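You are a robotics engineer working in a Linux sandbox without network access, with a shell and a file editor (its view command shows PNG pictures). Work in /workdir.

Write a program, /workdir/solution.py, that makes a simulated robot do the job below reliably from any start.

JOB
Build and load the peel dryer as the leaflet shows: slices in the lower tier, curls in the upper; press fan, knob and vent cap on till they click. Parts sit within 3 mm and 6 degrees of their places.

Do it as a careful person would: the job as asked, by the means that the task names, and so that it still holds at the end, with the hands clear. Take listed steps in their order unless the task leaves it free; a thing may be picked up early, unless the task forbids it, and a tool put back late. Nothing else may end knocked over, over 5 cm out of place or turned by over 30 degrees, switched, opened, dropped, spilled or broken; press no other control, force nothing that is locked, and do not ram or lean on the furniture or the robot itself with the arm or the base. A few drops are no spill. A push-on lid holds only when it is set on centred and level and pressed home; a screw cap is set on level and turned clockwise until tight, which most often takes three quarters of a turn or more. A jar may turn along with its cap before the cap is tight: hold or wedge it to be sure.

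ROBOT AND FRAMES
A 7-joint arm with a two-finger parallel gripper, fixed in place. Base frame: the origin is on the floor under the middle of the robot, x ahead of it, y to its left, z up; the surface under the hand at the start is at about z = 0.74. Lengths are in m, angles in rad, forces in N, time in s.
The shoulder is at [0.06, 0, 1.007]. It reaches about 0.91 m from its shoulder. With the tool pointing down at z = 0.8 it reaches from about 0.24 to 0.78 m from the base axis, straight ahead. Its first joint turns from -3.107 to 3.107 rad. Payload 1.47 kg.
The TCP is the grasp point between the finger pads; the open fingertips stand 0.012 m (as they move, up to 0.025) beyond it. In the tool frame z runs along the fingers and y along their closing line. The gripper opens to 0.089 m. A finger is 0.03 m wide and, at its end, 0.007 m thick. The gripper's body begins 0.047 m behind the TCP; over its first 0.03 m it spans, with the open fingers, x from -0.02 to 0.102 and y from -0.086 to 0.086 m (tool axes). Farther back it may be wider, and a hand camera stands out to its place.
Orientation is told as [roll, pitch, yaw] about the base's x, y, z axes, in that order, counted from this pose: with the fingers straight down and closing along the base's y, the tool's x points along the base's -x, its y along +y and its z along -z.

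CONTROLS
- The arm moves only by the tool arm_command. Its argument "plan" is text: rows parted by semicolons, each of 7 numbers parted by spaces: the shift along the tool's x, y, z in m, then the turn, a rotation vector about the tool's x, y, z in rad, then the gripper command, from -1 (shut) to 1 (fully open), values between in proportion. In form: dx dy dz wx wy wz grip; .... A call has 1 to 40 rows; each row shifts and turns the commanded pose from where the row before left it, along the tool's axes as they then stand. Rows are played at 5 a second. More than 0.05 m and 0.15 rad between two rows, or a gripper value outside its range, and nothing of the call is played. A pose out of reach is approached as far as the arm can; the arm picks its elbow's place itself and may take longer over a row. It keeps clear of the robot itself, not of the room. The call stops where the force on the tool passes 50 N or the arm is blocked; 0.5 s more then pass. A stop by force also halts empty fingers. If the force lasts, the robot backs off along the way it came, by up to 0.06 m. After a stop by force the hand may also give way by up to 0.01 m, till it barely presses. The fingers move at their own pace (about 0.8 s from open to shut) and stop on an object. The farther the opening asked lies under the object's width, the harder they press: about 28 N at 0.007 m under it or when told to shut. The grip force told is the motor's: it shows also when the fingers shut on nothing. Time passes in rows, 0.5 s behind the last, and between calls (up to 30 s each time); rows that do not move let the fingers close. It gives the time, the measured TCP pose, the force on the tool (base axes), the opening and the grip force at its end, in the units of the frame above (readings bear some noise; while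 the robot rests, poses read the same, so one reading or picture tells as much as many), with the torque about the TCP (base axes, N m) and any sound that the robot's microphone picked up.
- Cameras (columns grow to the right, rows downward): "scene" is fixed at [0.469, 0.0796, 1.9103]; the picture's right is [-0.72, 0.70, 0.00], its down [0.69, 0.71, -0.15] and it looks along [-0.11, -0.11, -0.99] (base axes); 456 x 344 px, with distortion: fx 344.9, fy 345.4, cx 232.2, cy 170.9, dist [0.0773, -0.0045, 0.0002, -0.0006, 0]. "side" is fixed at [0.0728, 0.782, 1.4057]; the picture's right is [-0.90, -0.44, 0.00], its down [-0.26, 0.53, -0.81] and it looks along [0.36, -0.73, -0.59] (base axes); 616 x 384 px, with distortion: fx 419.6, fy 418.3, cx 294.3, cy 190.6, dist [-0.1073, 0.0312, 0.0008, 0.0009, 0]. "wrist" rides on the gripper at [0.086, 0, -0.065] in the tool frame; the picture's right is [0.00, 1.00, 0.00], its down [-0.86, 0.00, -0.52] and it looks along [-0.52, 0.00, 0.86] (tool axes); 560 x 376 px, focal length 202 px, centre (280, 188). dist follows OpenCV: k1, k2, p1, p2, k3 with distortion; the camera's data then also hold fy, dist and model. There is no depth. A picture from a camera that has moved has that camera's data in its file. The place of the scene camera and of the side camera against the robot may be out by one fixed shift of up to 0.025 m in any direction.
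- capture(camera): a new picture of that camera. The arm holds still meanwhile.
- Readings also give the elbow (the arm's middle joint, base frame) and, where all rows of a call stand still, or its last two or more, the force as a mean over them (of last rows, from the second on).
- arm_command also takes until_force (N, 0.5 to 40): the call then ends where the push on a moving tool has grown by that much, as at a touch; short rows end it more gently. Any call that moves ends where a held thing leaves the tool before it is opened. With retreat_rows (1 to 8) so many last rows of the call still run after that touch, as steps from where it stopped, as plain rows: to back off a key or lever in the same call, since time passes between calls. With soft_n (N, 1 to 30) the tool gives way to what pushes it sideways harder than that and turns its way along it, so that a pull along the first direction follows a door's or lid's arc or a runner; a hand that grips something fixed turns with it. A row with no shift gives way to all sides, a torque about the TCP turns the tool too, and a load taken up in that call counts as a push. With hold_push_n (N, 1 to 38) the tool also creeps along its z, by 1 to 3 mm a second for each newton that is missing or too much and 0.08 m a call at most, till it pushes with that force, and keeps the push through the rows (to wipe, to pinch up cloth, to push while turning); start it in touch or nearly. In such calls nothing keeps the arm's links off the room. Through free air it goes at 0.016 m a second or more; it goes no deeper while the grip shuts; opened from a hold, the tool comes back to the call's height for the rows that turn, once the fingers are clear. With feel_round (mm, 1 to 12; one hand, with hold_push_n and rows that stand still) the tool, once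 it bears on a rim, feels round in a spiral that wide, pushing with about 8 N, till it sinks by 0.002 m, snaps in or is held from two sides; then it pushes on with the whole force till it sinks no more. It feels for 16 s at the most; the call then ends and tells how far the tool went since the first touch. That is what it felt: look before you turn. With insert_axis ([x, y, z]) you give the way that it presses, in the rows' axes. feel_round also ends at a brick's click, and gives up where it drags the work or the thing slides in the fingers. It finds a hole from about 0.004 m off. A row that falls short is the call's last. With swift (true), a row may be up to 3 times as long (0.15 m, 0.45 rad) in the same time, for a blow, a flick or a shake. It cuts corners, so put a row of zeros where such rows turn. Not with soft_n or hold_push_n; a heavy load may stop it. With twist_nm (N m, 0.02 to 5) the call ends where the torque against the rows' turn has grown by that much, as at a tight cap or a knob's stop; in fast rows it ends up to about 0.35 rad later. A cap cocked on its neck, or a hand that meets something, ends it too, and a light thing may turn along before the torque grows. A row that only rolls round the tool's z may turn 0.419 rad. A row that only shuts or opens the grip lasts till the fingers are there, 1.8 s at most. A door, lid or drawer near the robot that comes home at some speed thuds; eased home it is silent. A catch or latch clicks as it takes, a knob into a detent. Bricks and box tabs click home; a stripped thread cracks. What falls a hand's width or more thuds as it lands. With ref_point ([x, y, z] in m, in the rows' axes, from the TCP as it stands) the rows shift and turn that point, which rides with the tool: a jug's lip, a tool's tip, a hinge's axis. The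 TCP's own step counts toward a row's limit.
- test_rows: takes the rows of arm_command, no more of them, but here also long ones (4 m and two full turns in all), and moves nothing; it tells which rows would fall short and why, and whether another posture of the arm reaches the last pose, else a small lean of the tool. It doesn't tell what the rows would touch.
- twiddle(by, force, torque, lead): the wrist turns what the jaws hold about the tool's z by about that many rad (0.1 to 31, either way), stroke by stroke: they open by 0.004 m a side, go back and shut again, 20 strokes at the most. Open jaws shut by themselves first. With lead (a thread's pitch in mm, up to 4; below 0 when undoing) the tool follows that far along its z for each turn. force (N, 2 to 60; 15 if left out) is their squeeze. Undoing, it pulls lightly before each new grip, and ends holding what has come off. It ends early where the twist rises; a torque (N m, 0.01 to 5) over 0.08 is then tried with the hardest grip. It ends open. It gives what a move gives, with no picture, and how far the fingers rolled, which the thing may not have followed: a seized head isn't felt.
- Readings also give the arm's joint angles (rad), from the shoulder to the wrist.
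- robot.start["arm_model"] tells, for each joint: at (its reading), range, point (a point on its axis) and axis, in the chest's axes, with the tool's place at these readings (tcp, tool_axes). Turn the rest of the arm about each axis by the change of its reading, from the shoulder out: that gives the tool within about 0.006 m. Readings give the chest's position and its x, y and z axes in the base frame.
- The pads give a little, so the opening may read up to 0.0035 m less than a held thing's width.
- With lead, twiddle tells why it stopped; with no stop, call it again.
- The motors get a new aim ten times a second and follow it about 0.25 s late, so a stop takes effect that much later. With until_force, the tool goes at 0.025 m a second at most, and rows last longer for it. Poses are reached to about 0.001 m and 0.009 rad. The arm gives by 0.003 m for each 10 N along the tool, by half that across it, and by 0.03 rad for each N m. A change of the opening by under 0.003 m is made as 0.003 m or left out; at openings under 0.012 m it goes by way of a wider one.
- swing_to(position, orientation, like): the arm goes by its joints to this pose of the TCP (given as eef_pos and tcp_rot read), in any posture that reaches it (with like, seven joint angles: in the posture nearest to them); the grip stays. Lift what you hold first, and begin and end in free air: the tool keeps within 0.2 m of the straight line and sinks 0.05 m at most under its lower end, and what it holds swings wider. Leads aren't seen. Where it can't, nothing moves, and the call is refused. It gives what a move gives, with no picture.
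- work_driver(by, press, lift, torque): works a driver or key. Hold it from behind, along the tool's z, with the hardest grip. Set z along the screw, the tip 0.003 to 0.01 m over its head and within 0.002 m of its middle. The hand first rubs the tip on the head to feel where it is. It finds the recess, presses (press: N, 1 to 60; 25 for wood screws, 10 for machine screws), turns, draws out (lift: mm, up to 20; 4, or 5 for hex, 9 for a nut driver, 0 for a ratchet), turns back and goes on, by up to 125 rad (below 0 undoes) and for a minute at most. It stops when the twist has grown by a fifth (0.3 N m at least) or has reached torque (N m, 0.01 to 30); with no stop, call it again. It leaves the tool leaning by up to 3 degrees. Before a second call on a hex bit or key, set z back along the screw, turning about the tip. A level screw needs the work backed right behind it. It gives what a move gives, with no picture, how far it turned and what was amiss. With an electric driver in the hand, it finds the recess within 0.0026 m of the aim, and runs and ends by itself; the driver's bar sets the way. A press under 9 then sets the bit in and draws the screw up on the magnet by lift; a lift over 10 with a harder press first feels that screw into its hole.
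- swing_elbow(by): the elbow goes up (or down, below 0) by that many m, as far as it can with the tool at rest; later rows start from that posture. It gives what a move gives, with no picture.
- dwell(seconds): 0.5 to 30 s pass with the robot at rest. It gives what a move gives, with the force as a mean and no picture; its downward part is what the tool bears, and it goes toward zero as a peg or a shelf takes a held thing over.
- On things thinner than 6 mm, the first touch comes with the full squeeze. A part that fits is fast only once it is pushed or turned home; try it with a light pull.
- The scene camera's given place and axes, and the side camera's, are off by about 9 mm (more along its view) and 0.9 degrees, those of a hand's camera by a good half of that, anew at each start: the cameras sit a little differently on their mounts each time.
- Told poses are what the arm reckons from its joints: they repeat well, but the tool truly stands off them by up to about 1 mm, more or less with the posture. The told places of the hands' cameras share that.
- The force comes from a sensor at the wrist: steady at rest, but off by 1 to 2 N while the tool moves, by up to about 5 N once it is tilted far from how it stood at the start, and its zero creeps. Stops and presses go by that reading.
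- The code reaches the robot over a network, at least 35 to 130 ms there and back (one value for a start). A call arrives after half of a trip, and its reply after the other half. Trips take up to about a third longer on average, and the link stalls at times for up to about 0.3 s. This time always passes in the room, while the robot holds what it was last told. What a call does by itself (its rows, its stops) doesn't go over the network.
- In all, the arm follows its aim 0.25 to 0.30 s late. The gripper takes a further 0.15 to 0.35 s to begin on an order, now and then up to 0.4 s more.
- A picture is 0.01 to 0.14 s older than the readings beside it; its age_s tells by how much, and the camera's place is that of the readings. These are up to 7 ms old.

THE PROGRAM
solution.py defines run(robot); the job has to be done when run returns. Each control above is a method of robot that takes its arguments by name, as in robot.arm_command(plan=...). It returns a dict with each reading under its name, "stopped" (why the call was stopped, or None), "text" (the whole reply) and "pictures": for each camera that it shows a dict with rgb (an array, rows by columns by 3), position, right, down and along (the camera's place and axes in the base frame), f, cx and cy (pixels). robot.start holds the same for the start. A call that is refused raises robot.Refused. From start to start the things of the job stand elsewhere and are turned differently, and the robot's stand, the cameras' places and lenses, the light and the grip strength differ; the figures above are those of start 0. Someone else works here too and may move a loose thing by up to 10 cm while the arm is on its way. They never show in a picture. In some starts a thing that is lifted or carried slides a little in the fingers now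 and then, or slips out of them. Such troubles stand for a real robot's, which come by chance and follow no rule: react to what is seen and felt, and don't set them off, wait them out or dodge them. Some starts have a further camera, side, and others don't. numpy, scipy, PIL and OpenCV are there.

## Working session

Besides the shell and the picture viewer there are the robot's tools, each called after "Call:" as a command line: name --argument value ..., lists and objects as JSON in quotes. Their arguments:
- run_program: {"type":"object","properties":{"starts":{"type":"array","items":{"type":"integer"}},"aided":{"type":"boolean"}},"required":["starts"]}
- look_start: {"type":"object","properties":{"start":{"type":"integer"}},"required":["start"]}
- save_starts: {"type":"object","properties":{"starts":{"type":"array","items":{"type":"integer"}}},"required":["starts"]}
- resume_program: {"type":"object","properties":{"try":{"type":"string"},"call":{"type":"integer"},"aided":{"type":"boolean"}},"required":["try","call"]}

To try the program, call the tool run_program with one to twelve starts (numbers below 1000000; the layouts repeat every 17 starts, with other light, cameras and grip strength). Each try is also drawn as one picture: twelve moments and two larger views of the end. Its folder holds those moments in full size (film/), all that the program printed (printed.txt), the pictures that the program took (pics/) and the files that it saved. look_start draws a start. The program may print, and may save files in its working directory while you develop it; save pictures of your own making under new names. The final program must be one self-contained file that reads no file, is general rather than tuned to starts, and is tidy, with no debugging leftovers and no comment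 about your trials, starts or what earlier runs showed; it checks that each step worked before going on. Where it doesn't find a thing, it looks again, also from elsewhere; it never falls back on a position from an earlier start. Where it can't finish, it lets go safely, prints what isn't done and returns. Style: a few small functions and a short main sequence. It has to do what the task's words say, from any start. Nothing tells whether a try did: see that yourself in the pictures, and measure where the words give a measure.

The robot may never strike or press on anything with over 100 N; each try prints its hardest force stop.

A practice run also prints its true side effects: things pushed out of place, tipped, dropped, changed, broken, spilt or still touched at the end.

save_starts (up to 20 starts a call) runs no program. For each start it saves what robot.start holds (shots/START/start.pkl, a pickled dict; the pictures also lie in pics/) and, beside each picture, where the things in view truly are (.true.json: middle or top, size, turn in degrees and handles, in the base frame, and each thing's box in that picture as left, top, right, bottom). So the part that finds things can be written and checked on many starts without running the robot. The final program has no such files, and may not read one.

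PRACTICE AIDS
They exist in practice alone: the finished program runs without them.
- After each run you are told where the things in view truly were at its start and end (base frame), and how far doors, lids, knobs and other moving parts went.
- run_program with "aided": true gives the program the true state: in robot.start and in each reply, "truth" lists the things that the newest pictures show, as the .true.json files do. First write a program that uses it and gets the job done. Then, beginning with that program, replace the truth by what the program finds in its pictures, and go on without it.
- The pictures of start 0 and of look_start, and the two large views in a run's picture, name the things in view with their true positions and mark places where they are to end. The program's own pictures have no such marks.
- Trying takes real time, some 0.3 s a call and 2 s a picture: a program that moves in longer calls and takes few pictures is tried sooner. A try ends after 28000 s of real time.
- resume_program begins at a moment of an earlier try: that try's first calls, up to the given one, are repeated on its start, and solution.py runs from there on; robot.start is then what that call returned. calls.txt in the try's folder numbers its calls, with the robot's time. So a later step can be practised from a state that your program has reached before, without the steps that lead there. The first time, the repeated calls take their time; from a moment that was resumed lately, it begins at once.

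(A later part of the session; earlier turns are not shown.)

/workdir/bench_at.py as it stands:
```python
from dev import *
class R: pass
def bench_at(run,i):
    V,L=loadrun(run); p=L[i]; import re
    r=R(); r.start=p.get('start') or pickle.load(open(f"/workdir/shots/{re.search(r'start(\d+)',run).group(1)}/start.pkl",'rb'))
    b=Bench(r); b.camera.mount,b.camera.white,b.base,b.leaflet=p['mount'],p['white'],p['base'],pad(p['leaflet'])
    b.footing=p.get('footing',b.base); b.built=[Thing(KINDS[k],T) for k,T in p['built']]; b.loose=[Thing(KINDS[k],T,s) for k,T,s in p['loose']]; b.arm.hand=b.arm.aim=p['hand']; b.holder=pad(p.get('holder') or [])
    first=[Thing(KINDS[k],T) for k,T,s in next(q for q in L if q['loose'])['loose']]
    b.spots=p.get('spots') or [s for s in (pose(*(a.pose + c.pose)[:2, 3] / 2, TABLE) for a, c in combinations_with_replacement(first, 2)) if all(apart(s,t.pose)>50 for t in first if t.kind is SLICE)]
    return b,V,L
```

```bash
cd /workdir && cat src/g_job.py
```

```text
# ---------------------------------------------------------------- planning

HOVER = 14
RETRIES = 8


def grip_pose(grip, spin, lean, offset, rise):
    """The hand's pose on a part, with the fingers' low corner at the wanted height."""
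    corner = np.copysign(min(15 * np.cos(lean), 1.5 / np.tan(abs(lean) + 1e-6)), lean)
    return (pose(yaw=spin) @ pose(corner + offset, 0, grip.tips + rise, pitch=lean)
            @ pose(-np.copysign(15, lean), 0, fingertip(grip.width)))


def spread(grip, taking):
    """The opening with which the fingers come to a part or leave it."""
    return grip.width + ((10 if grip.soft else 16) if taking else (4.5 if grip.soft else 9))


def top_view(kind, hand):
    return hand @ pose(50, 0, 200 if kind.radius > 50 else 150)


def seat_view(kind, hand):
    return pose(z=80 if kind.radius > 50 else 60) @ hand @ pose(30)


def crowding(points, poses, solids):
    """A cost that grows as the hand comes near to things."""
    room = min(clearance(apply(T, points), solids) for T in poses)
    return np.inf if room < 0.2 else 6 / min(room, 12) - 0.5


def awkwardness(hand):
    """A cost for leaning the hand and for turning its camera toward the robot."""
    lean = np.arccos(min(hand[2, 2], 1))
    return lean * (5 + 2 * lean) + 0.3 * (1 + np.cos(numbers(hand)[5] - bearing(hand))) if lean < 1.25 else np.inf


def plan_seat(bench, step, seats, grip, held, but=None):
    """The cost, and the seat turned as it suits the hand, for a part that sits in the hand at held."""
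    points, solids = hand_points(spread(grip, False)), bench.obstacles(but)

    def hand(seat):
        return bench.base @ seat @ pose(z=step.fall) @ inv(held)

    def extra(seat, limit):
        T = hand(seat)
        cost = crowding(points, [T, pose(z=15) @ T, T @ pose(z=25)], solids)
        return cost if cost < limit and bench.arm.reaches(T, seat_view(step.kind, T)) else np.inf

    return cheapest([(awkwardness(hand(seat @ turn)), seat @ turn) for seat in seats for turn in step.kind.turns], extra)


def grounded(hand, points):
    """Whether the gripper, behind its fingers, comes down to the bench."""
    return apply(hand, points[points[:, 2] > 10])[:, 2].min() < TABLE + 13


def rests(kind, held, points):
    """Poses of the hand that stand its part on the table under the origin, each with a cost for the part's tilt."""
    tilt, side = np.arccos(min(held[2, 2], 1)), np.arctan2(held[1, 2], held[0, 2])
    for lean in np.linspace(0, tilt, int(tilt / 0.06) + 2):
        hand = pose(pitch=-lean) @ pose(yaw=-side)
        hand = pose(*-(hand @ held)[:2, 3], TABLE - apply(hand @ held, kind.bounds)[:, 2].min()) @ hand
        if lean < 1.25 and not grounded(hand, points):
            yield 30 * (tilt - lean) + np.clip(TABLE - apply(hand, points)[:, 2].min(), 0, 12) / 3, hand


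def plan_grip(bench, step, seats, part, steady, rough=False):
    """The hand's pose on the part that serves best to take it and to seat it, or else to right it.

    If rough, the part is taken to lie level where that leaves a way to grip it.
    """
    grip, at, onward = GRIPS[part.kind], levelled(part.pose) if rough else part.pose, {}
    floor = box(-2000, 2000, -2000, 2000, 0, TABLE - 8 if at[2, 2] > 0.99 else apply(at, part.kind.bounds)[:, 2].min() - 1)
    points, solids = hand_points(spread(grip, True)), np.array(bench.obstacles(but=part) + [floor])

    def then(held):
        righting = 25 + min(cost + awkwardness(hand) for cost, hand in rests(step.kind, held, points))
        return min(righting, plan_seat(bench, step, seats, grip, held, part)[0]) if part.kind is step.kind else righting

    def extra(choice, limit):
        T = at @ grip_pose(grip, *choice)
        way = [T, T @ pose(z=20), T @ pose(z=45), pose(z=50) @ T, pose(z=90) @ T] + [top_view(part.kind, T)] * (not steady)
        shape = (choice[0] * bool(part.kind.period), *choice[1:])
        if onward.get(shape, 0) > limit or grounded(T, points) or not bench.arm.reaches(*way[::2], way[-1]):
            return np.inf
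        cost = crowding(points, way, solids)
        if cost < limit and shape not in onward:
            onward[shape] = then(inv(grip_pose(grip, *shape)) @ part.kind.upright)
        return cost + onward.get(shape, np.inf)

    def cost(choice):
        T = at @ grip_pose(grip, *choice)
        repeats = sum((T[:3, 1] @ other[:3, 1]) ** 2 for other in bench.tried if distance(T, other) < 30)
        hiding = bool(part.kind.period) * sin(2 * choice[0]) ** 2
        return awkwardness(T) + 0.5 * choice[3] + steady * angle(T, bench.arm.hand) + (6 if grip.soft else 2) * repeats + hiding

    leans = radians([0, 10, 20, 30, 37, 44, 50, 56, 62, -10, -20, -27, -35, -44, -54])
    offsets = grip.offsets + grip.corners if at[2, 2] < 0.95 else grip.offsets
    choice = cheapest([(cost(choice), choice) for choice in product(grip.spins, leans, offsets, (0, 2))], extra)[1]
    if choice is None and rough and part.pose[2, 2] < 0.95:
        return plan_grip(bench, step, seats, part, steady)
    if choice is None:
        raise Trouble(f"there is no way to grip the {part.kind.name}")
    return at @ grip_pose(grip, *choice)


def plan_rest(bench):
    """The hand's pose that holds its part over a free spot, as upright as the hand allows."""
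    kind, points, solids = bench.held.kind, bench.bulk(), np.array(bench.obstacles())

    def drawback(spot):
        room = clearance(apply(spot, [[0, 0, 12]]), solids, kind.radius + 70)
        used = sum(apart(spot, T) < 40 for T in bench.tried)
        return apart(spot, bench.arm.hand) / 200 + abs(norm(spot[:2, 3]) - 580) / 80 - room / 15 + 2 * used

    spots = []
    for spot in sorted(bench.spots, key=drawback):
        spots += [spot] * all(apart(spot, other) > 60 for other in spots)
    options = [(cost + 0.5 * rank, pose(*spot[:2, 3], yaw=yaw) @ hand) for cost, hand in rests(kind, bench.held.pose, points)
               for rank, spot in enumerate(spots[:5]) for yaw in np.arange(12) * pi / 6]

    def extra(T, _):
        return crowding(points, [T, T @ pose(z=25)], solids) if bench.arm.reaches(T, pose(z=40) @ T) else np.inf

    hand = cheapest([(cost + awkwardness(T), T) for cost, T in options], extra)[1]
    if hand is None:
        raise Trouble(f"there is no place to set the {kind.name} down")
    return pose(z=TABLE + 21 - apply(hand, points)[:, 2].min()) @ hand


# ---------------------------------------------------------------- taking

def choose(bench, step, seats):
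    """The part of the step's kind to take next, and the hand's pose on it; None if there is none."""
    parts = [thing for thing in bench.loose if thing.kind in step.forms]
    for part in sorted(parts, key=lambda thing: (thing.score < 0.6, apart(thing.pose, bench.base))):
        with suppress(Trouble):
            return part, plan_grip(bench, step, seats, part, 0, rough=True)
    return None, None


def find(bench, step, seats):
    """Goes to look down on a part of the step's kind. Returns the part and the picture."""
    searches = [lambda: bench.survey(step.forms), lambda: bench.hunt(step.forms, bench.base @ step.seats[0] @ pose(z=50))]
    for _ in range(8):
        part, hand = choose(bench, step, seats)
        if part is None and not searches:
            break
        if part is None:
            searches.pop(0)()
            continue
        bench.travel(top_view(part.kind, hand))
        view = bench.look()
        bench.refresh([view], 150)
        for thing in bench.loose:
            if thing.kind is part.kind and apart(thing.pose, part.pose) < 15:
                if thing.score > SURE:
                    return thing, view
                bench.loose.remove(thing)
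    raise Trouble(f"no {step.kind.name} was found that can be gripped")


def measure(bench, step, seats, part, top):
    """Looks at the part from where the fingers will come at it. Returns the hand's pose on it."""
    views, hand = [top.behind(bench.dryer())], plan_grip(bench, step, seats, part, 1, rough=True)
    for _ in range(3):
        bench.travel(hand @ pose(z=45))
        views.append(bench.look().behind(bench.dryer()))
        part.pose = settle(part.kind, part.pose, views, (0, -4, 4), TRUST, (0.35, 0.7)).pose
        if support(part.kind, part.pose, views[-1:]) < 0.35:
            bench.loose.remove(part)
            bench.hunt(step.forms, pose(z=35) @ part.pose @ part.kind.upright)
            raise Trouble(f"the {part.kind.name} is not where it seemed")
        hand = plan_grip(bench, step, seats, part, 3)
        if angle(hand, bench.arm.hand) < 0.3:
            break
    return hand


def close(arm, grip, misses):
    """Shuts the fingers on the part, a little farther for each earlier miss. Returns whether they have it."""
    arm.grip(grip.width - grip.pinch - 0.5 * misses)
    if grip.soft and arm.holds() and arm.opening < grip.width + 2:
        arm.rest()
    return arm.holds() and abs(arm.opening - grip.width) < 4


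def take(bench, step, seats):
    """Finds a part, grips it and lifts it."""
    part, top = find(bench, step, seats)
    arm, grip, part.score = bench.arm, GRIPS[part.kind], 0.5
    arm.grip(spread(grip, True))
    hand = measure(bench, step, seats, part, top)
    bench.travel(hand @ pose(z=35))
    misses = sum(distance(hand, other) < 30 for other in bench.tried)
    bench.tried.append(hand)
    if not arm.move(hand, 2.5, until_force=5):
        arm.move(arm.hand @ pose(z=1.5))
        if distance(arm.hand, hand) > 6:
            raise Trouble(f"the fingers met something on the way to the {part.kind.name}")
    if not close(arm, grip, misses):
        raise Trouble(f"the fingers missed the {part.kind.name}")
    bench.loose.remove(part)
    bench.held, bench.grip = Thing(step.kind, inv(arm.hand) @ part.pose @ part.kind.upright), grip
    if not arm.move(pose(z=10) @ arm.aim, 5):
        raise Trouble(f"the {part.kind.name} did not lift")


def let_go(bench):
    arm = bench.arm
    arm.grip(max(spread(bench.grip, False), arm.opening + 4) if bench.held else arm.opening + 4)
    bench.held = None
    arm.move(arm.aim @ pose(z=25), 5)
    arm.move(pose(z=40) @ arm.aim)


def recover(bench, step):
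    """Sets down what the hand holds, takes the hand clear, and sees how the part now lies."""
    arm, held = bench.arm, bench.held
    with suppress(Trouble):
        if held and arm.holds():
            bench.carry(plan_rest(bench))
    with suppress(Trouble):
        if held and arm.holds():
            arm.move(pose(z=TABLE - 3 - apply(arm.aim, bench.bulk())[:, 2].min()) @ arm.aim, 0.6, until_force=2.5)
    spot = arm.hand @ held.pose if held else None
    let_go(bench)
    if held:
        bench.hunt(step.forms, pose(z=10) @ spot)


# ---------------------------------------------------------------- seating

def standoff(kind, error):
    """How far above their places the points of a part are, given its pose in its seat's frame."""
    return apply(error, kind.bounds)[:, 2] - kind.bounds[:, 2]


def lower(bench, step, seat, attempt):
    """Leads the held part down into its seat, a little differently at each attempt. Returns whether it went in."""
    arm, kind, place = bench.arm, step.kind, bench.base @ seat
    nudge = pose(*0.6 * np.sqrt(attempt) * np.array([np.cos(2.4 * attempt), np.sin(2.4 * attempt)]))
    corner = nearest_turn(pose(), inv(seat) if kind is FILTER else inv(bench.held.pose) @ pose(yaw=pi / 4 + pi * attempt), kind.period)
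    way = [pose(z=step.entry) @ corner @ stage @ inv(corner) for stage in step.way]
    goal = step.fall if step.soft else step.fall - 4
    if kind in (TIER, LID):
        # The joint's play is used to bring the stack back over the housing.
        way[-1] = pose(*np.clip((inv(place) @ bench.footing @ seat)[:2, 3], -0.8, 0.8)) @ way[-1]
    end = pose(*way[-1][:2, 3], goal) if way else pose(z=goal)

    def hand(shift):
        return place @ nudge @ shift @ inv(bench.held.pose)

    def height():
        if kind.radius > 50:
            bench.watch_held(bench.look())
        return standoff(kind, inv(place) @ arm.hand @ bench.held.pose).max()

    if kind is FILTER:
        # The first touch on the pocket tells how far the filter hangs out of the fingers.
        arm.move(hand(pose(z=6) @ way.pop(0)), 1, until_force=4)
        arm.move(hand(pose(z=-1) @ way[0]), 0.5, until_force=2.5)
        bench.held.pose = inv(arm.hand) @ pose(z=min((hand(way[0]) - arm.hand)[2, 3] + 0.8, 0)) @ arm.hand @ bench.held.pose
    if way:
        all(arm.move(hand(stage), 1, until_force=12) for stage in way)
        if height() > step.entry - 1:
            return False
    else:
        arm.move(hand(pose(z=step.entry + 3)), 2, until_force=3)
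    arm.move(hand(end), 0.6, until_force=3)
    if step.clicks and height() > step.entry - 3:
        arm.feel_round()
    if height() > (step.fall + 2.5 if step.soft else step.entry - 2):
        return False
    if step.top and "snap" not in arm.sounds:
        arm.move(pose(z=goal - height()) @ arm.aim, 0.8, until_force=16)
        arm.move(arm.hand)
    return True


def seat_part(bench, step, seats):
    """Carries the held part to a seat, sets it in and lets go."""
    arm = bench.arm

    def hand(height):
        return bench.base @ seat @ pose(z=height) @ inv(bench.held.pose)

    for attempt in range(6):
        seat, was = plan_seat(bench, step, seats, bench.grip, bench.held.pose)[1], bench.base
        if seat is None or bench.grip is not GRIPS[step.kind]:
            raise Trouble(f"the {step.kind.name} has to be set down and gripped anew")
        bench.carry(seat_view(step.kind, hand(step.fall)))
        above = bench.look()
        bench.watch_held(above)
        bench.track([above])
        if apart(was, bench.base) > 10:
            continue
        arm.move(hand(step.entry + HOVER), 5, until_force=4)
        near = bench.look()
        bench.watch_held(near)
        bench.track([above, near])
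        if lower(bench, step, seat, attempt):
            return let_go(bench)
        arm.move(pose(z=step.entry + HOVER - standoff(step.kind, inv(bench.base @ seat) @ arm.hand @ bench.held.pose).min()) @ arm.aim, 4)
    raise Trouble(f"the {step.kind.name} does not go in")


def reach_down(bench, tips, opening):
    """Brings the fingers over the one of these fingertip poses that leaves most room. Returns the hand's pose there."""
    points, solids, hands = hand_points(opening), bench.obstacles(), [T @ pose(z=fingertip(opening)) for T in tips]
    hand = cheapest([(awkwardness(T), T) for T in hands],
                    lambda T, _: crowding(points, [T], solids) if bench.arm.reaches(T, pose(z=70) @ T) else np.inf)[1]
    if hand is None:
        raise Trouble("the fingers cannot reach the part in the dryer")
    bench.arm.grip(opening)
    bench.travel(pose(z=70) @ hand)
    return hand


def press_home(bench, step):
    """Presses on the part's top with shut fingers, harder by stages. Returns whether it went home."""
    arm = bench.arm
    if "snap" in arm.sounds:
        return True
    bench.built = [thing for thing in bench.built if thing.kind is not step.kind]
    hand = reach_down(bench, [bench.base @ step.seats[0] @ pose(*step.top) @ turn for turn in step.kind.turns], 0)
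    arm.move(hand @ pose(z=step.entry + 2), 5, until_force=5)
    rest, touched = arm.force, not arm.move(hand @ pose(z=-4), 0.8, until_force=4)
    target = arm.hand
    while touched and "snap" not in arm.sounds and (arm.force - rest)[2] < 37 and (hand - target)[2, 3] < 18:
        if not step.clicks and (arm.hand - hand)[2, 3] < 0:
            break
        target = pose(*0.1 * (arm.force - rest)[:2], -1.5) @ target
        touched = arm.move(target, 0.8)
    home = "snap" in arm.sounds if step.clicks else touched and abs(arm.hand - hand)[2, 3] < 2
    arm.move(hand @ pose(z=70), 6)
    arm.grip(60)
    return home


def coax(bench, thing, seat, attempt):
    """Slides a piece of food to its seat under a light touch; a slice that is far off is tipped a little, to pass the grid."""
    arm, height, place = bench.arm, thing.kind.bounds[:, 2].max(), bench.base @ seat
    top = pose(*apply(thing.pose, [0, 0, height / 2]) + [0, 0, height / 2 + 4])
    if thing.kind is SLICE and apart(thing.pose, place) > 4 and attempt % 3:
        side = top @ pose(yaw=numbers(bench.base)[5] + np.arctan2(seat[1, 3], seat[0, 3]) + 1.1 * (-1) ** attempt) @ pose(16)
        hand = reach_down(bench, [side @ pose(pitch=0.12) @ pose(-15, yaw=yaw) for yaw in (0, pi)], 0)
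    else:
        hand = reach_down(bench, [top @ turn for turn in thing.kind.turns], 14)
    arm.move(hand, 4, until_force=3)
    if not arm.move(pose(z=-8) @ hand, 0.3, until_force=2):
        arm.move(pose(*(place - thing.pose)[:2, 3]) @ arm.aim, 0.4, hold_push_n=2)
        arm.aim = arm.hand
    arm.move(pose(z=60) @ arm.aim, 5)
    arm.grip(60)


# ---------------------------------------------------------------- checking

def look_over(bench, step):
    """Pictures of the step's seats from two spots; the dryer's place is measured anew in them."""
    middle = bench.base @ np.mean(step.seats, axis=0)
    outline, solids = apply(middle, step.kind.outline[:, :3]), bench.dryer()

    def spots(turn):
        above = pose(*middle[:3, 3], yaw=bearing(bench.base) + pi + turn)
        return [above @ pose(50, 0, 150, pitch=0.2), above @ pose(-35, 0, 120, pitch=0.2)]

    def cost(turn):
        return abs(turn) + 4 * hidden(outline, (spots(turn)[1] @ bench.camera.mount)[:3, 3], solids).mean()

    for turn in sorted(np.arange(-4, 4) * pi / 4, key=cost):
        views = bench.look_from(spots(turn)) if bench.arm.reaches(*spots(turn)) else []
        if len(views) == 2:
            with suppress(Trouble):
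                if step.kind not in (TIER, LID):
                    bench.track(views)
            return [view.behind(bench.dryer()) for view in views]
    raise Trouble("the dryer cannot be looked over")


def inspect(bench, step, tolerance):
    """Counts the parts that sit in the step's seats as built, others there as loose. Returns the food that lies awry."""
    bench.built = [thing for thing in bench.built if not any(thing.pose is seat for seat in step.seats)]
    kind, views, awry = step.kind, look_over(bench, step), []
    starts = [bench.base @ seat for seat in step.seats] + views[0].search(kind, bench.base @ np.mean(step.seats, axis=0), 75)
    for thing in distinct(settle(kind, T, views, np.arange(0, step.entry + 3, 4), TRUST) for T in starts)[:kind.count]:
        bench.loose = [other for other in bench.loose if other.kind is not kind or distance(other.pose, thing.pose) > 20]
        seat = min(step.seats, key=lambda seat: apart(bench.base @ seat, thing.pose))
        error = inv(bench.base @ seat) @ thing.pose
        lift = np.abs(standoff(kind, error)).max()
        if step.soft and apart(error, pose()) < 25 and not any(other.pose is seat for other in bench.built):
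            level = fit(SEATED[kind], bench.base @ seat @ pose(*error[:2, 3]), views, [3, 3, 0.2, 0.002, 0.002, 0])
            if likeness(kind, level, views, TRUST) > thing.score - 0.12:
                thing.pose, lift = level, 0
            awry += [(thing, seat)] * bool(lift >= 4 or apart(thing.pose, bench.base @ seat) > tolerance)
        elif step.soft or apart(error, pose()) > 8 or lift > (step.entry if step.top else 4):
            bench.loose.append(thing)
            continue
        bench.built.append(Thing(kind, seat))
    return awry


def carry_out(bench, step):
    """Does one step of the leaflet, trying again until it is seen, felt or heard to be done."""
    def free():
        return [seat for seat in step.seats if not any(thing.pose is seat for thing in bench.built)]

    bench.arm.sounds, bench.tried, awry = "", [], []
    for attempt in range(len(step.seats) + RETRIES):
        try:
            for thing, seat in awry:
                bench.built = [other for other in bench.built if other.pose is not seat]
                coax(bench, thing, seat, attempt)
            if free() and not awry:
                take(bench, step, free())
                seat_part(bench, step, free())
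            if step.top and press_home(bench, step):
                return bench.built.append(Thing(step.kind, step.seats[0]))
        except Trouble as trouble:
            print(f"Trying again: {trouble}.")
            with suppress(Trouble):
                recover(bench, step)
        awry = inspect(bench, step, 1.6 + 0.12 * attempt)
        if not (free() or awry or step.top):
            return None
    raise Trouble(f"the {step.kind.name} could not be fitted")


def run(robot):
    bench, left = Bench(robot), list(STEPS)
    try:
        bench.begin()
        while left:
            carry_out(bench, left[0])
            left.pop(0)
        print("The dryer is built and loaded.")
    except (Trouble, robot.Refused) as trouble:
        print(f"Stopped: {trouble}. Not done: {', '.join(step.kind.name for step in left)}.")
```

```bash
cd /workdir && cat src/d_world.py src/f_bench.py; cat debug.py; cat ev.py; cat resume.py
```

```text
def nearest_turn(T, like, period):
    """The pose that looks the same as T and is turned most nearly as like is."""
    turn = numbers(inv(T) @ like)[5]
    return T @ pose(yaw=np.round(turn / period) * period if period else turn)


def calibrate(camera, views, base):
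    """Finds the camera's true place on the hand from views of the base, and returns the base's pose."""
    marks, mount = [], camera.mount
    for view in views:
        fits = [fit(BASE, T, [view], [9, 9, 9, 0.03, 0.03, 0.1])
                for height in (-14, -7, 0, 7, 14) for T in view.search(BASE, base @ pose(z=height), 30)[:1]]
        best = max(fits, key=lambda T: support(BASE, T, [view]), default=base)
        if support(BASE, best, [view]) > 0.7:
            marks.append((view, *view.marks(BASE, nearest_turn(best, base, BASE.period), 1.5)))
    if len(marks) < 4:
        raise Trouble("the base is not clearly seen")

    def misses(x):
        camera.mount, at = mount @ pose(*x[:6]), base @ pose(*x[6:])
        return np.concatenate([((view.project(apply(at, points)) - uv) * across).sum(axis=1) for view, points, uv, across in marks]
                              + [x / [6, 6, 9, 0.02, 0.02, 0.02, 50, 50, 0.01, 0.001, 0.001, 0.2]])

    x = least_squares(misses, np.zeros(12), x_scale="jac", loss="soft_l1", f_scale=0.4).x
    camera.mount, base = mount @ pose(*x[:6]), base @ pose(*x[6:])
    rim = np.vstack([view.colours(apply(base, BASE.patch[None, :, :3]))[0] for view, *_ in marks])
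    camera.white = camera.white * np.median(rim, axis=0)
    panel = line((-60, -95, 26), (60, -95, 26))[:, :3]
    return max((base @ pose(yaw=k * pi / 2) for k in range(4)),
               key=lambda T: sum(view.tints(white, apply(T, panel)).sum() for view, *_ in marks))


# ---------------------------------------------------------------- the bench

class Bench:
    """What is known of the bench: the dryer so far, the loose things, and what the hand holds.

    base is the dryer's pose as its topmost frame tells it, footing that of the housing itself.
    """
    def __init__(self, robot):
        self.arm, self.camera = Arm(robot), Camera()
        self.base, self.built, self.loose, self.leaflet, self.holder, self.spots = None, [], [], [], [], []
        self.footing, self.held, self.grip, self.tried, self.rounds = None, None, None, [], 0

    def dryer(self, but=None):
        return moved([solid for thing in self.built if thing is not but for solid in thing.solids()], self.base) if self.built else []

    def obstacles(self, but=None):
        return self.dryer() + self.leaflet + self.holder + [solid for thing in self.loose if thing is not but for solid in thing.solids()]

    def look(self):
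        self.arm.rest()
        picture = self.arm.robot.capture(camera="wrist")["pictures"]["wrist"]
        near = hand_solids(self.arm.opening) + (self.held.solids() if self.held else [])
        return View(self.camera, picture, self.arm.hand, moved(near, self.arm.hand) + self.leaflet)

    def bulk(self):
        """Points on the hand and on what it holds."""
        held = [apply(self.held.pose, self.held.kind.bounds * [k, k, 1]) for k in (1, 0.65, 0.3)] if self.held else []
        return np.vstack([hand_points(self.arm.opening), *held])

    def travel(self, target):
        """Swings to the target by the lowest route that keeps clear of everything known."""
        arm, points, solids = self.arm, self.bulk(), self.obstacles() + [box(-2000, 2000, -2000, 2000, 0, TABLE + 8)]

        def raised(T, height):
            return arm.within_reach(pose(-back * np.cos(bearing(T)), -back * np.sin(bearing(T)), max(height - T[2, 3], 0)) @ T
                                    for back in (0, 40, -40, 80, -80, 120, -120, 180, 240))

        def room(route):
            return min(clearance(apply(T, points), solids) for A, B in zip([arm.hand] + route, route) for T in arm.arc(A, B, 20)[1:])

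        if not arm.reaches(target):
            raise Trouble("out of reach")
        if arm.strayed() and not self.held:
            arm.move(pose(z=max(TABLE + 330 - arm.hand[2, 3], 0)) @ arm.aim)
        wanted, best = min(20, 0.7 * min(clearance(apply(T, points), solids) for T in (arm.hand, target))), None
        for height in (0, TABLE + 150, TABLE + 220, TABLE + 290, TABLE + 360):
            route = [via for T in (arm.hand, target) if T[2, 3] < height for via in raised(T, height)] + [target]
            best = max(best or (-np.inf,), (room(route), route), key=lambda option: option[0])
            if best[0] >= wanted:
                break
        if best[0] < min(wanted, 3):
            raise Trouble("no clear way")
        for T in best[1]:
            arm.swing(T)

    def carry(self, target):
        """Takes the held part to the target steadily, by the way on which it hangs lowest, so that it cannot fall far."""
        arm, points, solids = self.arm, self.bulk(), self.obstacles()
        arc = arm.arc(arm.hand, target, 15) if arm.reaches(target) else []
        aside = np.cross([0, 0, 1], (target - arm.hand)[:3, 3]) / (apart(target, arm.hand) + 100)

        def lowest(T):
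            at = apply(T, points)
            rises = TABLE + np.arange(21, 300, 5) - at[:, 2].min()
            return T[2, 3] + next((rise for rise in rises if clearance(at + [0, 0, rise], solids) > 9), np.inf)

        def way(bow):
            path = [pose(*aside * bow * sin(pi * k / (len(arc) - 1))) @ T for k, T in enumerate(arc)]
            heights = [lowest(T) for T in path[:-1]] + [max(lowest(target), target[2, 3])]
            for T, height in zip(path, minimum_filter1d(maximum_filter1d(heights, 9), 7)):
                T[2, 3] = height
            return np.mean(heights) + 0.02 * abs(bow), path

        ways = [way(bow) for bow in (0, 60, -60, 120, -120, 190, -190) if arc]
        path = cheapest(ways, lambda path, _: 0 if arm.reaches(*path[1:]) else np.inf)[1]
        route = path + [target] if path else [pose(z=40) @ arm.aim]
        arm.follow([T for A, B in zip([arm.aim] + route, route) for T in between(A, B, 20)])
        self.travel(target)

    def look_from(self, poses):
        views = []
        for T in poses:
            try:
                self.travel(T)
                views.append(self.look())
            except Trouble:
                continue
        return views

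    def overviews(self, azimuth):
        """Pictures of the whole bench, from other spots in each round."""
        shift, self.rounds = (0, 9, -9)[self.rounds % 3], self.rounds + 1
        spots = [(-32, 440, 0), (-26, 620, 35), (0, 540, 35), (26, 620, 35), (32, 440, 0)]
        return self.look_from(pose(yaw=azimuth + radians(turn + shift)) @ pose(reach, 0, TABLE + 320 + abs(3 * shift), pitch=radians(lean), yaw=pi)
                              for turn, reach, lean in spots)

    def refresh(self, views, span, kinds=LOOSE, least=SURE):
        """Brings the list of loose things up to date with what these pictures show, searching them for these kinds."""
        views, found = [view.behind(self.dryer()) for view in views], []
        for thing in self.loose:
            showing = [view for view in views if view.shows(thing.kind, thing.pose) > 0.8]
            if showing:
                anew, score = settle(thing.kind, thing.pose, showing, trust=TRUST), likeness(thing.kind, thing.pose, showing, TRUST)
                thing = anew if anew.score > score + 0.04 else Thing(thing.kind, thing.pose, score)
            found.append(thing)
        for view, kind in product(views, [kind for kind in kinds if sum(thing.kind is kind for thing in self.built) < kind.count]):
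            for T in view.search(kind, pose(*apply(view.hand, [-50, 0, 0])[:2], TABLE + 8), span):
                known = any(thing.kind is kind and thing.score > 0.7 and apart(thing.pose, T) < 12 for thing in found)
                if not known and apart(T, self.base) > 70 and view.shows(kind, T) > 0.5 and likeness(kind, T, [view]) > 0.15:
                    thing = settle(kind, T, [view] + [other for other in views if other is not view], (0, -8, 7))
                    found += [thing] * bool(thing.score > least)
        self.loose = distinct(found, FAINT)

    def survey(self, kinds):
        self.refresh(self.overviews(np.arctan2(self.base[1, 3], self.base[0, 3])), 400, kinds, FAINT)

    def hunt(self, kinds, spot):
        """Looks from three sides under a spot for a part that may have come to rest at any height and tilt."""
        x, y, z = spot[:3, 3]
        sides = [[pose(x, y, z, pitch=lean, yaw=bearing(spot) + pi) @ pose(yaw=turn) @ pose(0, 0, 130) for lean in (0, 0.3, 0.6, 0.9)]
                 for turn in (-2.1, 0, 2.1)]
        views = [view.behind(self.dryer()) for view in self.look_from(T for side in sides for T in self.arm.within_reach(side))]
        known = [thing.pose for thing in self.loose if thing.kind in kinds] + [self.base @ thing.pose for thing in self.built if thing.kind in kinds]
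        level = [pose(x, y, height) for height in np.arange(TABLE, z + 5, 8)]

        def new(kind, T):
            showing = sum(view.shows(kind, T) > 0.6 for view in views)
            return showing > 1 and all(distance(T, other) > 15 for other in known)

        found = []
        for planes in (level, [T for plane in level[::2] for T in leaning(plane, (0.35, 0.7), 8)]):
            for kind in kinds:
                starts = [T for plane, view in product(planes, views) for T in view.search(kind, plane, 110) if new(kind, T)]
                starts.sort(key=lambda T: -likeness(kind, T, views))
                found += [thing for thing in (settle(kind, T, views) for T in starts[:6]) if new(kind, thing.pose)]
            if any(thing.score > 0.8 for thing in found):
                break
        for thing in distinct(found)[:1]:
            if thing.kind.period:
                thing.pose = nearest_turn(thing.pose, spot @ inv(thing.kind.upright), thing.kind.period)
            self.loose.append(thing)

    def begin(self):
        """Finds the base, calibrates the camera on it, and finds the leaflet and the parts."""
        start = np.arctan2(self.arm.hand[1, 3], self.arm.hand[0, 3])
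        for turn in (0, 0.7, -0.7, 1.4, -1.4):
            first = self.look_from([pose(yaw=start + turn) @ pose(430, 0, TABLE + 390, pitch=radians(15), yaw=pi)])
            found = [settle(BASE, T, first) for view in first for T in view.search(BASE, pose(*view.hand[:2, 3], TABLE), 520)]
            base = max(found, key=lambda thing: thing.score, default=None)
            if base and base.score > 0.65:
                break
        else:
            raise Trouble("the base was not found")
        x, y, _, _, _, yaw = numbers(base.pose)
        far = self.overviews(np.arctan2(y, x))
        self.find_leaflet(far, pose(x, y, TABLE, yaw=bearing(base.pose)))
        near = self.look_from(pose(x, y, TABLE + height, yaw=bearing(base.pose) + radians(turn)) @ pose(25)
                              for turn, height in ((45, 260), (135, 190), (225, 260), (315, 190)))
        self.base = calibrate(self.camera, near + first + far[::2], pose(x, y, TABLE, yaw=yaw))
        self.built = [Thing(BASE, np.eye(4))]
        self.refresh([view.behind(self.leaflet) for view in first + far], 400)
        self.holder = [solid for thing in self.loose if thing.kind is FILTER for solid in moved(HOLDER, thing.pose)]
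        spots = [pose(*(a.pose + b.pose)[:2, 3] / 2, TABLE) for a, b in combinations_with_replacement(self.loose, 2)]
        self.spots = [spot for spot in spots if all(apart(spot, thing.pose) > 50 for thing in self.loose if thing.kind is SLICE)]

    def find_leaflet(self, views, near):
        fits = [fit(LEAFLET, T, views, [20, 20, 2, 0.005, 0.02, 0.1]) for view in views for T in view.search(LEAFLET, near, 450)[:2]]
        best = max(fits, key=lambda T: likeness(LEAFLET, T, views), default=None)
        if best is not None and likeness(LEAFLET, best, views) > 0.6:
            self.leaflet = moved(LEAFLET.solids, best)

    def track(self, views):
        """Measures anew where the dryer stands, by its topmost frame."""
        top = [thing for thing in self.built if thing.kind in (BASE, TIER, LID)][-1]
        kind, was = top.kind, pose(*self.base[:2, 3], TABLE, yaw=numbers(self.base)[5]) @ top.pose
        views, slack = [view.behind(self.dryer(but=top)) for view in views], [5, 5, 0.7, 0.002, 0.002, 0.05]
        if sum(len(view.trace(kind, was)[0]) for view in views) < 15:
            return
        T = fit(kind, was, views, slack)
        if likeness(kind, T, views, TRUST) < 0.6:
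            starts = [nearest_turn(start, was, kind.period) for view in views for start in view.search(kind, was, 120)]
            T = max([T] + [fit(kind, start, views, slack) for start in starts], key=lambda T: likeness(kind, T, views, TRUST))
        if likeness(kind, T, views, TRUST) < 0.4:
            raise Trouble("the dryer is not clearly seen")
        self.base = T @ inv(top.pose)
        if kind is BASE or apart(self.base, self.footing) > 4:
            self.footing = self.base

    def watch_held(self, view):
        """Measures how the held part sits in the fingers; a slide is believed only where it shows plainly."""
        kind, was, views = self.held.kind, self.held.pose, [view.in_hand(hand_solids(self.arm.opening))]
        if not (self.arm.holds() or self.arm.keeps()):
            raise Trouble(f"the {kind.name} is no longer in the fingers")
        if kind is FILTER:
            return
        turn, tilt = 0.1 * bool(kind.period), 0.01 if kind.radius > 50 else 0.002
        T = fit(kind, was, views, [2, 2, 0.1, tilt, tilt, turn])
        slid = max((fit(kind, pose(z=-drop) @ was, views, [1.5, 1.5, 4, 0.06, 0.06, turn]) for drop in (0, 3, 6, 9)),
                   key=lambda T: support(kind, T, views))
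        if apart(T, was) > 2 or support(kind, slid, views) > support(kind, T, views) + (0.03 if kind.radius > 50 else 0.15):
            T = slid
        elif kind.radius < 50:
            T = pose(0.7 * (was - T)[0, 3]) @ T
        self.held = Thing(kind, T, support(kind, T, views))


# ---- development only
import pickle, time, traceback
LOG, TRUE = [], {}
for _f in FALLEN.values():
    for _i, _k in enumerate(_f): _k.name += '2' * _i
np.set_printoptions(suppress=True, linewidth=250)
def _n(T): return (numbers(T) * [1, 1, 1, 57.3, 57.3, 57.3]).round(1).tolist()
_out = open('log.txt', 'w')
def say(*a): print(*a, file=_out, flush=True)
def _wrap(owner, name, after=None, before=None):
    get = (lambda: owner[name]) if isinstance(owner, dict) else (lambda: getattr(owner, name))
    f = get()
    def g(*a, **k):
        state = before(*a, **k) if before else None
        try: r = f(*a, **k)
        except Trouble as t:
            say('   !!', name, t); raise
        if after: after(r, state, *a, **k)
        return r
    owner.__setitem__(name, g) if isinstance(owner, dict) else setattr(owner, name, g)
CALLS, FORCES = [0], []
def _read(r, s, arm, reply):
    arm.last = reply; CALLS[0] += 1; FORCES.append(reply['force'][2])
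    if reply.get('heard') or reply.get('stopped'): say('      heard', reply.get('heard'), 'stopped', reply.get('stopped'), reply['force'], reply.get('torque'))
_wrap(Arm, 'read', _read)
def _truth(b, kind, T):
    names = {'air filter': FILTER, 'fan guard': GUARD, 'drying tier': TIER, 'mandarin slice': SLICE, 'peel curl': CURL, 'dryer lid': LID, 'fan': FAN, 'vent cap': CAP}
    mid = apply(T, [0, 0, kind.bounds[:, 2].max() / 2])
    d = [np.multiply(t['centre'], 1000) - mid for t in TRUE.get('last') or [] if names.get(t['name']) is kind and 'centre' in t]
    return (min(d, key=norm) @ b.arm.hand[:3, :3]).round(1).tolist() if d else ''
def _near(kind, spot):
    word = {FILTER: 'filter', GUARD: 'guard', TIER: 'tier', SLICE: 'slice', CURL: 'curl', LID: 'lid', CAP: 'cap', KNOB: 'knob', FAN: 'fan'}[kind]
    return [(np.multiply(t['centre'], 1000).round().tolist(), t.get('tilt')) for t in TRUE.get('last') or [] if t['name'].endswith(word) and 'centre' in t and norm(np.multiply(t['centre'][:2], 1000) - spot[:2, 3]) < 130]
def _look(v, s, b):
    CALLS[0] += 1
    v.index = len(LOG)
    LOG.append(dict(rgb=(v.image * 255).round().astype(np.uint8), f=v.focal, cx=v.centre[0], cy=v.centre[1], hand=v.hand, opening=b.arm.opening, solids=v.solids,
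                    base=b.base, footing=b.footing, held=b.held and (b.held.kind.name, b.held.pose), built=[(t.kind.name, t.pose) for t in b.built],
                    loose=[(t.kind.name, t.pose, t.score) for t in b.loose], mount=b.camera.mount, white=b.camera.white, leaflet=b.leaflet,
                    asked=b.arm.asked, tried=list(b.tried), holder=b.holder, spots=b.spots, grip=next((k.name for k in GRIPS if GRIPS[k] is b.grip), None), aim=b.arm.aim, truth=TRUE.get('last'), start={k: v for k, v in b.arm.robot.start.items() if k not in ('pictures', 'truth')}))
    say('    pic', v.index, 'call', CALLS[0] - 1, 't', b.arm.last['time'], _n(v.hand))
_wrap(Bench, 'look', _look)
_wrap(Bench, 'travel')
_wrap(Arm, 'swing', None, lambda arm, T: distance(arm.hand, T) < 15 and arm.holds() and say('      drift', (T - arm.hand)[:3, 3].round(1).tolist(), (arm.joints - arm.joints_for(T)).round(2).tolist()))
_wrap(Bench, 'hunt', lambda r, s, b, kinds, spot: say('    hunt', _n(spot)[:3], [(t.kind.name, _n(t.pose), round(float(t.score), 2)) for t in b.loose if not any(t is o for o in s)], 'TRUE', _near(kinds[0], spot)), lambda b, *a: list(b.loose))
_wrap(Bench, 'refresh', lambda r, s, b, v, span, *k: say('    loose', [(t.kind.name, *t.pose[:3, 3].round().astype(int).tolist(), round(np.degrees(np.arccos(min(1, t.pose[2, 2])))), round(float(t.score), 2)) for t in b.loose if span > 200 or not any(t is o for o in s)]), lambda b, v, span, *k: list(b.loose))
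_wrap(Bench, 'begin', lambda r, s, b: say('BEGIN base', _n(b.base), 'mount', _n(inv(Camera().mount) @ b.camera.mount), 'leaflet', len(b.leaflet)))
def _track(r, s, b, views):
    top = [t for t in b.built if t.kind in (BASE, TIER, LID)][-1]
    say('    track', top.kind.name, _n(inv(s @ top.pose) @ b.base @ top.pose), round(likeness(top.kind, b.base @ top.pose, [v.behind(b.dryer(but=top)) for v in views], TRUST), 2))
_wrap(Bench, 'track', _track, lambda b, v: b.base)
_wrap(Bench, 'watch_held', lambda r, s, b, *v: say('    held', _n(b.held.pose @ inv(s))[3:], (b.held.pose - s)[:3, 3].round(1).tolist(), round(b.held.score, 2), 'open', round(b.arm.opening, 1), b.arm.squeeze, 'true', _truth(b, b.held.kind, b.arm.hand @ b.held.pose)), lambda b, *v: b.held.pose)
_wrap(Arm, "move", lambda r, s, arm, T, *a, **k: (k or a == (0.8,)) and say('      move', a, k, r, 'left', (T - arm.hand)[:3, 3].round(1).tolist(), 'F', arm.last['force']))
_wrap(Arm, 'grip', lambda r, s, arm, o: say('      grip', round(o, 1), '->', round(arm.opening, 1), arm.squeeze))
_wrap(Arm, 'feel_round', lambda r, s, arm: say('      feel', (arm.hand - s)[:3, 3].round(1)), lambda arm: arm.hand)
_wrap(globals(), 'press_home', lambda r, s, b, step: say('  pressed', r, b.arm.sounds, 'max', max(FORCES, default=0)), lambda *a: FORCES.clear())
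_wrap(globals(), 'lower', lambda r, s, b, step, seat, k: say('    lower', k, r, _n(inv(b.base @ seat) @ b.arm.hand @ b.held.pose)))
_wrap(globals(), 'plan_grip', lambda r, s, b, step, seats, part, *a, **k: say('    grip plan', _n(inv(part.pose) @ r), 'part', _n(part.pose), 'cpu', round(time.process_time() - s, 1)), lambda *a, **k: time.process_time())
_wrap(globals(), 'plan_rest', lambda r, s, b: say('    rest', _n(r), 'part tilt', round(np.degrees(np.arccos((r @ b.held.pose)[2, 2].clip(-1, 1))))))
_wrap(globals(), 'carry_out', None, lambda b, step: say('STEP', step.kind.name))
for _name in ('take', 'seat_part', 'press_home', 'recover', 'let_go', 'coax'):
    _wrap(globals(), _name, None, lambda *a, _name=_name: say('  ' + _name, 'call', CALLS[0] - 1))
def _errors(b, step):
    base = [t for t in TRUE.get('last') or [] if t['name'] == 'peel dryer base']
    return [_truth(b, step.kind, b.base @ seat) for seat in step.seats if any(t.pose is seat for t in b.built)]
_wrap(globals(), 'inspect', lambda r, s, b, step, tol: say('  inspect', sum(t.kind is step.kind for t in b.built), 'built; awry', [_n(inv(b.base @ seat) @ t.pose) for t, seat in r], 'loose', [(_n(inv(b.base) @ t.pose), round(float(t.score), 2)) for t in b.loose if t.kind is step.kind and apart(t.pose, b.base) < 110], 'true', _errors(b, step)))
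RETRIES = 6
_carry = carry_out
def carry_out(bench, step):
    try: _carry(bench, step)
    except Trouble as t:
        print('SKIP', t)
        if step.kind in (TIER, LID): raise
_run = run
def run(robot):
    t = time.time()
    capture = robot.capture
    class Spy:
        def __getattr__(s, n): return getattr(robot0, n)
        def capture(s, **k):
            r = capture(**k); TRUE['last'] = r.get('truth'); return r
    robot0, robot = robot, Spy()
    try: _run(robot)
    except Exception:
        say(traceback.format_exc()); print(traceback.format_exc()[-600:])
    finally:
        if TRUE.get('last'): say('END', verdict(robot0.capture(camera='scene').get('truth')))
        pickle.dump(LOG, open('log.pkl', 'wb')); print('real', round(time.time() - t), 'cpu', round(time.process_time()), 'pics', len(LOG))
def verdict(truth):
    get = lambda word: [t for t in truth or [] if t['name'].endswith(word) and 'centre' in t]
    at = lambda t: pose(*np.multiply(t['centre'], 1000), yaw=radians(t['yaw']))
    if not get('base'): return 'no truth'
    B = at(get('base')[0]) @ pose(-8, 24, -36); out = []
    tiers = sorted(get('tier'), key=lambda t: t['centre'][2])
    for word, seats, parent in (('filter', [(78.7, 0, 33)], None), ('knob', [(38, -97, 35)], None), ('fan', [(0, 0, 35)], None), ('guard', [(0, 0, 56)], None), ('tier', [(0, 0, 86), (0, 0, 120)], None),
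                        ('slice', [(x, y, 76) for x in (31, -31) for y in (31, -31)], 0), ('curl', [(x, y, 117) for x in (31, -31) for y in (31, -31)], 1), ('lid', [(0, 0, 145)], None), ('cap', [(0, 0, 157)], None)):
        e = []
        for t in sorted(get(word), key=lambda t: t['centre'][2]):
            d = min(((inv(B) @ at(t))[:3, 3] - s for s in seats), key=norm); e.append(f'{norm(d):.1f}')
            if parent is not None and len(tiers) == 2: e[-1] += f'/{norm(d[:2] - (inv(B) @ at(tiers[parent]))[:2, 3]):.1f}'
            if 4 < t.get('tilt', 0) < 176: e[-1] += f"@{t['tilt']}"
        if e: out.append(word + ' ' + ' '.join(e))
    return '; '.join(out)
import glob,re,sys
for d in sorted(glob.glob('runs/0[0-9][0-9]_*')):
    if int(d[5:8]) not in map(int,sys.argv[1:]): continue
    try: L=open(d+'/log.txt').read().split('\n')
    except: continue
    step=None; out=[]; cur=None
    for l in L:
        if l.startswith('STEP'): step=l[5:]
        if l.startswith('  take'): cur=[step[:2]]; out.append(cur); ph='t'; where=''
        if l.startswith('  seat_part'): ph='s'
        if cur is None: continue
        m=re.match(r'\s+grip plan (\[.*?\]) part (\[.*?\])',l)
        if m: g,p=eval(m[1]),eval(m[2]); where=f'@{p[0]:.0f},{p[1]:.0f},a{(g[5]+p[5])%180:.0f}'
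        if 'left the tool' in l: cur.append('!'+ph)
        m=re.match(r'\s+grip ([\d.-]+) -> ([\d.]+) ([\d.]+)',l)
        if m and step in('slice','curl') and float(m[1])<(48.5 if step=='slice' else 38.5) and float(m[1])>20: cur.append(f'{m[1]}>{m[2]}/{m[3]}')
        m=re.search(r'open ([\d.]+) ([\d.]+) true',l)
        if m and step in('slice','curl') and not any(c[0]=='h' for c in cur[1:]): cur.append(f'h{m[1]}/{m[2]}')
        if '!!' in l and 'watch' in l or 'slipped' in l: cur.append('LOST')
        if '!! take' in l: cur.append('MISS')
        if l.startswith('  seat_part') or '!! take' in l: cur[0]+=where
    print(d[5:]); [print('    ',' '.join(c)) for c in out if c[0][:2]=='sl' or any(x[0] in '!LM' for x in c)]
"""usage: resume.py run picindex script.py  -> solution.py that restores the bench as it was at that picture and runs script's main(bench)"""
import sys,pickle,base64,glob,subprocess,re,numpy as np
run,i,script=sys.argv[1],int(sys.argv[2]),sys.argv[3]
d=sorted(glob.glob(f'/workdir/runs/{run}'))[-1]; p=pickle.load(open(d+'/log.pkl','rb'))[i]
state={k:p.get(k) for k in ('hand','opening','base','held','built','loose','mount','white','leaflet','asked','tried','holder','spots','aim','grip')}
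n=int(re.search(r'start(\d+)',d).group(1))
state['start']=p.get('start') or {k:v for k,v in pickle.load(open(f'/workdir/shots/{n}/start.pkl','rb')).items() if k!='pictures'}
call=int(re.search(rf'pic {i} call (\d+)',open(d+'/log.txt').read()).group(1))
subprocess.run('sh build.sh',shell=True)
open('solution.py','a').write(f'''
import base64
STATE=pickle.loads(base64.b64decode({base64.b64encode(pickle.dumps(state))!r}))
KINDS={{k.name:k for k in [*GRIPS,BASE]}}
class Proxy:
    def __init__(s,r): s.r=r; s.start={{**STATE['start'],**r.start}}; s.start.update(eef_pos=(STATE['hand'][:3,3]/1000).tolist(),tcp_rot=numbers(STATE['hand'])[3:].tolist(),opening=STATE['opening']/1000)
    def __getattr__(s,n): return getattr(s.r,n)
def run(robot):
    b=Bench(Proxy(robot)); S=STATE
    b.camera.mount,b.camera.white,b.base,b.leaflet,b.tried,b.holder=S['mount'],S['white'],S['base'],S['leaflet'],S['tried'] or [],S['holder'] or []
    TRUE['robot']=robot; b.spots=S['spots'] or []; b.grip=GRIPS[KINDS[S['grip']]] if S['grip'] else None
    b.built=[Thing(KINDS[k],T) for k,T in S['built']]; b.loose=[Thing(KINDS[k],T,s) for k,T,s in S['loose']]
    b.held=S['held'] and Thing(KINDS[S['held'][0]],S['held'][1])
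    b.arm.asked=S['asked'] if S['asked'] is not None else max(0,S['opening']-8*bool(S['held']))
    b.arm.play(np.zeros((1,6)))
    try: main(b)
    except Exception: print(traceback.format_exc()[-900:])
    finally: pickle.dump(LOG, open('log.pkl', 'wb'))
'''+open(script).read())
print('resume',d.split('/')[-1],'call',call)
```

```bash
cd /workdir && python ev.py 37 | head -90; cat x.py; ls runs | tail -20
```

```text
037_start124
     sl@424,160,a15 !t 47.7>56.4/1.3 MISS
     sl@480,104,a165 !t 47.7>47.6/0.1 MISS
     sl@424,160,a105 !t 47.2>52.8/1.2 44.1>44.4/0.0 LOST
     sl@480,102,a75 47.2>47.6/3.5 h47.6/3.5
     sl@423,163,a105 46.7>46.4/0.5 MISS
     sl@537,47,a0 47.7>48.4/2.5 h48.4/2.5
     sl@422,160,a0 !t 46.2>48.8/0.0 MISS
     sl@593,-9,a0 47.7>48.0/3.5 h48.0/3.2
     sl@424,162,a60 45.7>46.0/0.6 h46.0/0.6
037_start125
     fa@665,-348,a150 !s LOST
     sl@348,-185,a165 !t 47.7>47.2/0.0 MISS
     sl@348,-265,a120 47.7>48.4/2.2 h48.4/2.0
     sl@348,-184,a75 47.2>48.0/1.6 h48.0/1.9
     sl@349,-345,a135 !t 47.7>49.6/1.7 h48.4/2.2
     sl@350,-425,a120 47.7>48.0/2.3 h48.0/1.9
     cu@474,-350,a135 !t 37.5>35.6/21.7 MISS
     cu@470,-456,a135 !t 37.5>38.8/4.1 h38.4/2.7
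037_start126
     sl@430,135,a15 !t 47.7>57.2/0.0 MISS
     sl@489,81,a165 47.7>48.4/1.8 h48.4/2.4
     sl@429,135,a90 !t 47.2>54.0/0.6 MISS
     sl@548,28,a0 !t 47.7>48.4/0.9 MISS
     sl@428,136,a165 46.7>47.6/3.2 h47.6/2.5
     sl@606,-26,a0 47.7>48.0/3.2 h48.0/3.7
     sl@548,27,a90 47.2>48.0/3.7 h48.0/2.9
     cu@555,-77,a165 !t 37.5>42.8/1.8 h38.0/2.6
037_start128
     fi@570,-325,a0 !s LOST LOST
     sl@362,-82,a105 47.7>47.6/2.6 h47.6/3.4
     sl@363,-162,a0 47.7>48.4/2.2 h48.4/2.5
     sl@364,-242,a135 !t 47.7>57.6/0.1 MISS
     sl@365,-322,a120 47.7>48.0/2.3 h48.0/2.1
     sl@363,-243,a45 47.2>48.4/2.6 h48.4/2.4
     cu@291,-83,a166 37.5>37.2/0.4 MISS
     cu@290,-83,a178 37.0>38.4/3.7 !s 33.9>33.5/0.1 LOST
     cu@561,-136,a150 !t 37.5>40.8/0.0 MISS
037_start139
     sl@364,-136,a120 47.7>48.1/2.0 h48.1/2.2
     sl@364,-215,a0 !t 47.7>51.3/0.4 MISS
     sl@364,-296,a120 47.7>48.3/2.0 h48.3/1.3
     sl@363,-215,a90 47.2>48.3/2.8 !s 44.1>43.9/0.1 LOST
     sl@530,-63,a135 47.7>48.1/1.6 h48.1/1.6
     sl@364,-376,a135 !t 47.7>47.1/0.0 MISS
     sl@364,-375,a45 47.2>48.3/1.9 h48.3/2.4
     cu@482,-280,a150 !t 37.5>46.7/0.9 MISS
037_start140
     sl@456,125,a165 !t 47.7>57.3/0.0 MISS
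     sl@512,68,a45 47.7>48.7/2.1 h48.4/2.4
     sl@456,126,a75 47.2>48.4/2.3 h48.4/2.1
     sl@568,11,a0 47.7>48.7/2.5 h48.7/2.2
     sl@624,-46,a0 47.7>48.4/2.4 h48.4/1.9
037_start141
     kn@614,271,a139 MISS
     sl@424,161,a165 !t 47.7>57.1/0.1 MISS
     sl@480,104,a165 47.7>47.9/2.8 h47.9/2.1
     sl@424,162,a75 47.2>47.9/1.8 h47.9/2.3
     sl@537,48,a0 47.7>48.7/1.6 h48.7/2.3
     sl@593,-9,a0 47.7>48.7/1.7 h48.4/1.5
     li@233,688,a65 !s LOST
     li@198,566,a60 !s LOST
037_start142
     fa@665,-347,a150 !s LOST
     sl@348,-185,a30 !t 47.7>57.2/0.1 MISS
     sl@348,-265,a120 !t 47.7>48.4/1.9 h48.4/1.2
     sl@348,-185,a120 47.2>48.4/1.8 h48.4/1.5
     sl@349,-345,a135 47.7>48.8/2.2 h48.4/1.6
     sl@350,-425,a120 47.7>48.4/2.0 h48.4/2.2
037_start143
     sl@430,136,a15 !t 47.7>49.3/0.2 MISS
     sl@489,82,a165 47.7>48.3/1.7 h48.3/1.9
     sl@430,135,a90 47.2>48.3/2.3 h48.3/2.2
     sl@548,28,a0 !t 47.7>54.2/2.2 MISS
     sl@608,-25,a0 47.7>47.9/3.0 h47.9/2.8
     sl@548,29,a90 47.2>47.9/3.0 h47.9/3.9
037_start144
     sl@564,161,a15 !t 47.7>51.5/1.7 44.6>44.5/0.1 LOST
     sl@621,104,a30 47.7>48.4/1.4 h48.4/1.6
     sl@565,160,a105 47.2>48.4/2.1 h48.1/1.5
     sl@678,48,a30 !t 47.7>54.1/1.6 MISS
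     sl@734,-9,a165 47.7>48.4/2.3 h48.4/2.2
     sl@678,47,a120 47.2>48.1/2.4 h48.1/1.7
037_start145
     fa@596,-103,a165 MISS
     sl@362,-82,a105 47.7>48.5/2.7 h48.1/1.9
     sl@363,-162,a0 47.7>48.8/1.4 h48.8/1.2
     sl@364,-242,a135 47.7>48.8/2.4 h48.8/1.6
     sl@365,-322,a135 47.7>48.5/2.5 h48.5/1.7
037_start146
from bench_at import *
b,V,L=bench_at('035_start134',20)
print([(t.kind.name,(numbers(inv(b.base)@t.pose)*[1,1,1,57,57,57]).round(1).tolist(),round(t.score,2)) for t in b.loose if apart(t.pose,b.base)<130])
part=[t for t in b.loose if t.kind is FILTER][0]; part.pose=pose(537.0, -159.2, 779.7, yaw=radians(-94.8))
b.tried=L[20]['tried']; st=STEPS[0]
print(numbers(inv(part.pose)@plan_grip(b,st,st.seats,part,3)), [numbers(T) for T in b.tried])
for off in (0,21):
  for rise in (0,2):
    T=part.pose@grip_pose(GRIPS[FILTER],-pi/2,0,off,rise); way=[T, T @ pose(z=20), T @ pose(z=45), pose(z=50) @ T, pose(z=90) @ T]
    print(off,rise,crowding(hand_points(24),way,np.array(b.obstacles(but=part))),plan_seat(b,st,st.seats,GRIPS[FILTER],inv(grip_pose(GRIPS[FILTER],-pi/2,0,off,rise)))[0])
ims=[show(V[i],FILTER,T,55,400) for i,T in ((17,part.pose),(18,part.pose),(19,part.pose),(20,part.pose))]
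cv2.imwrite('o.png',np.hstack(ims))
035_start133
035_start134
035_start135
035_start136
035_start137
035_start138
036_start132
037_start124
037_start125
037_start126
037_start128
037_start139
037_start140
037_start141
037_start142
037_start143
037_start144
037_start145
037_start146
038_start124
```

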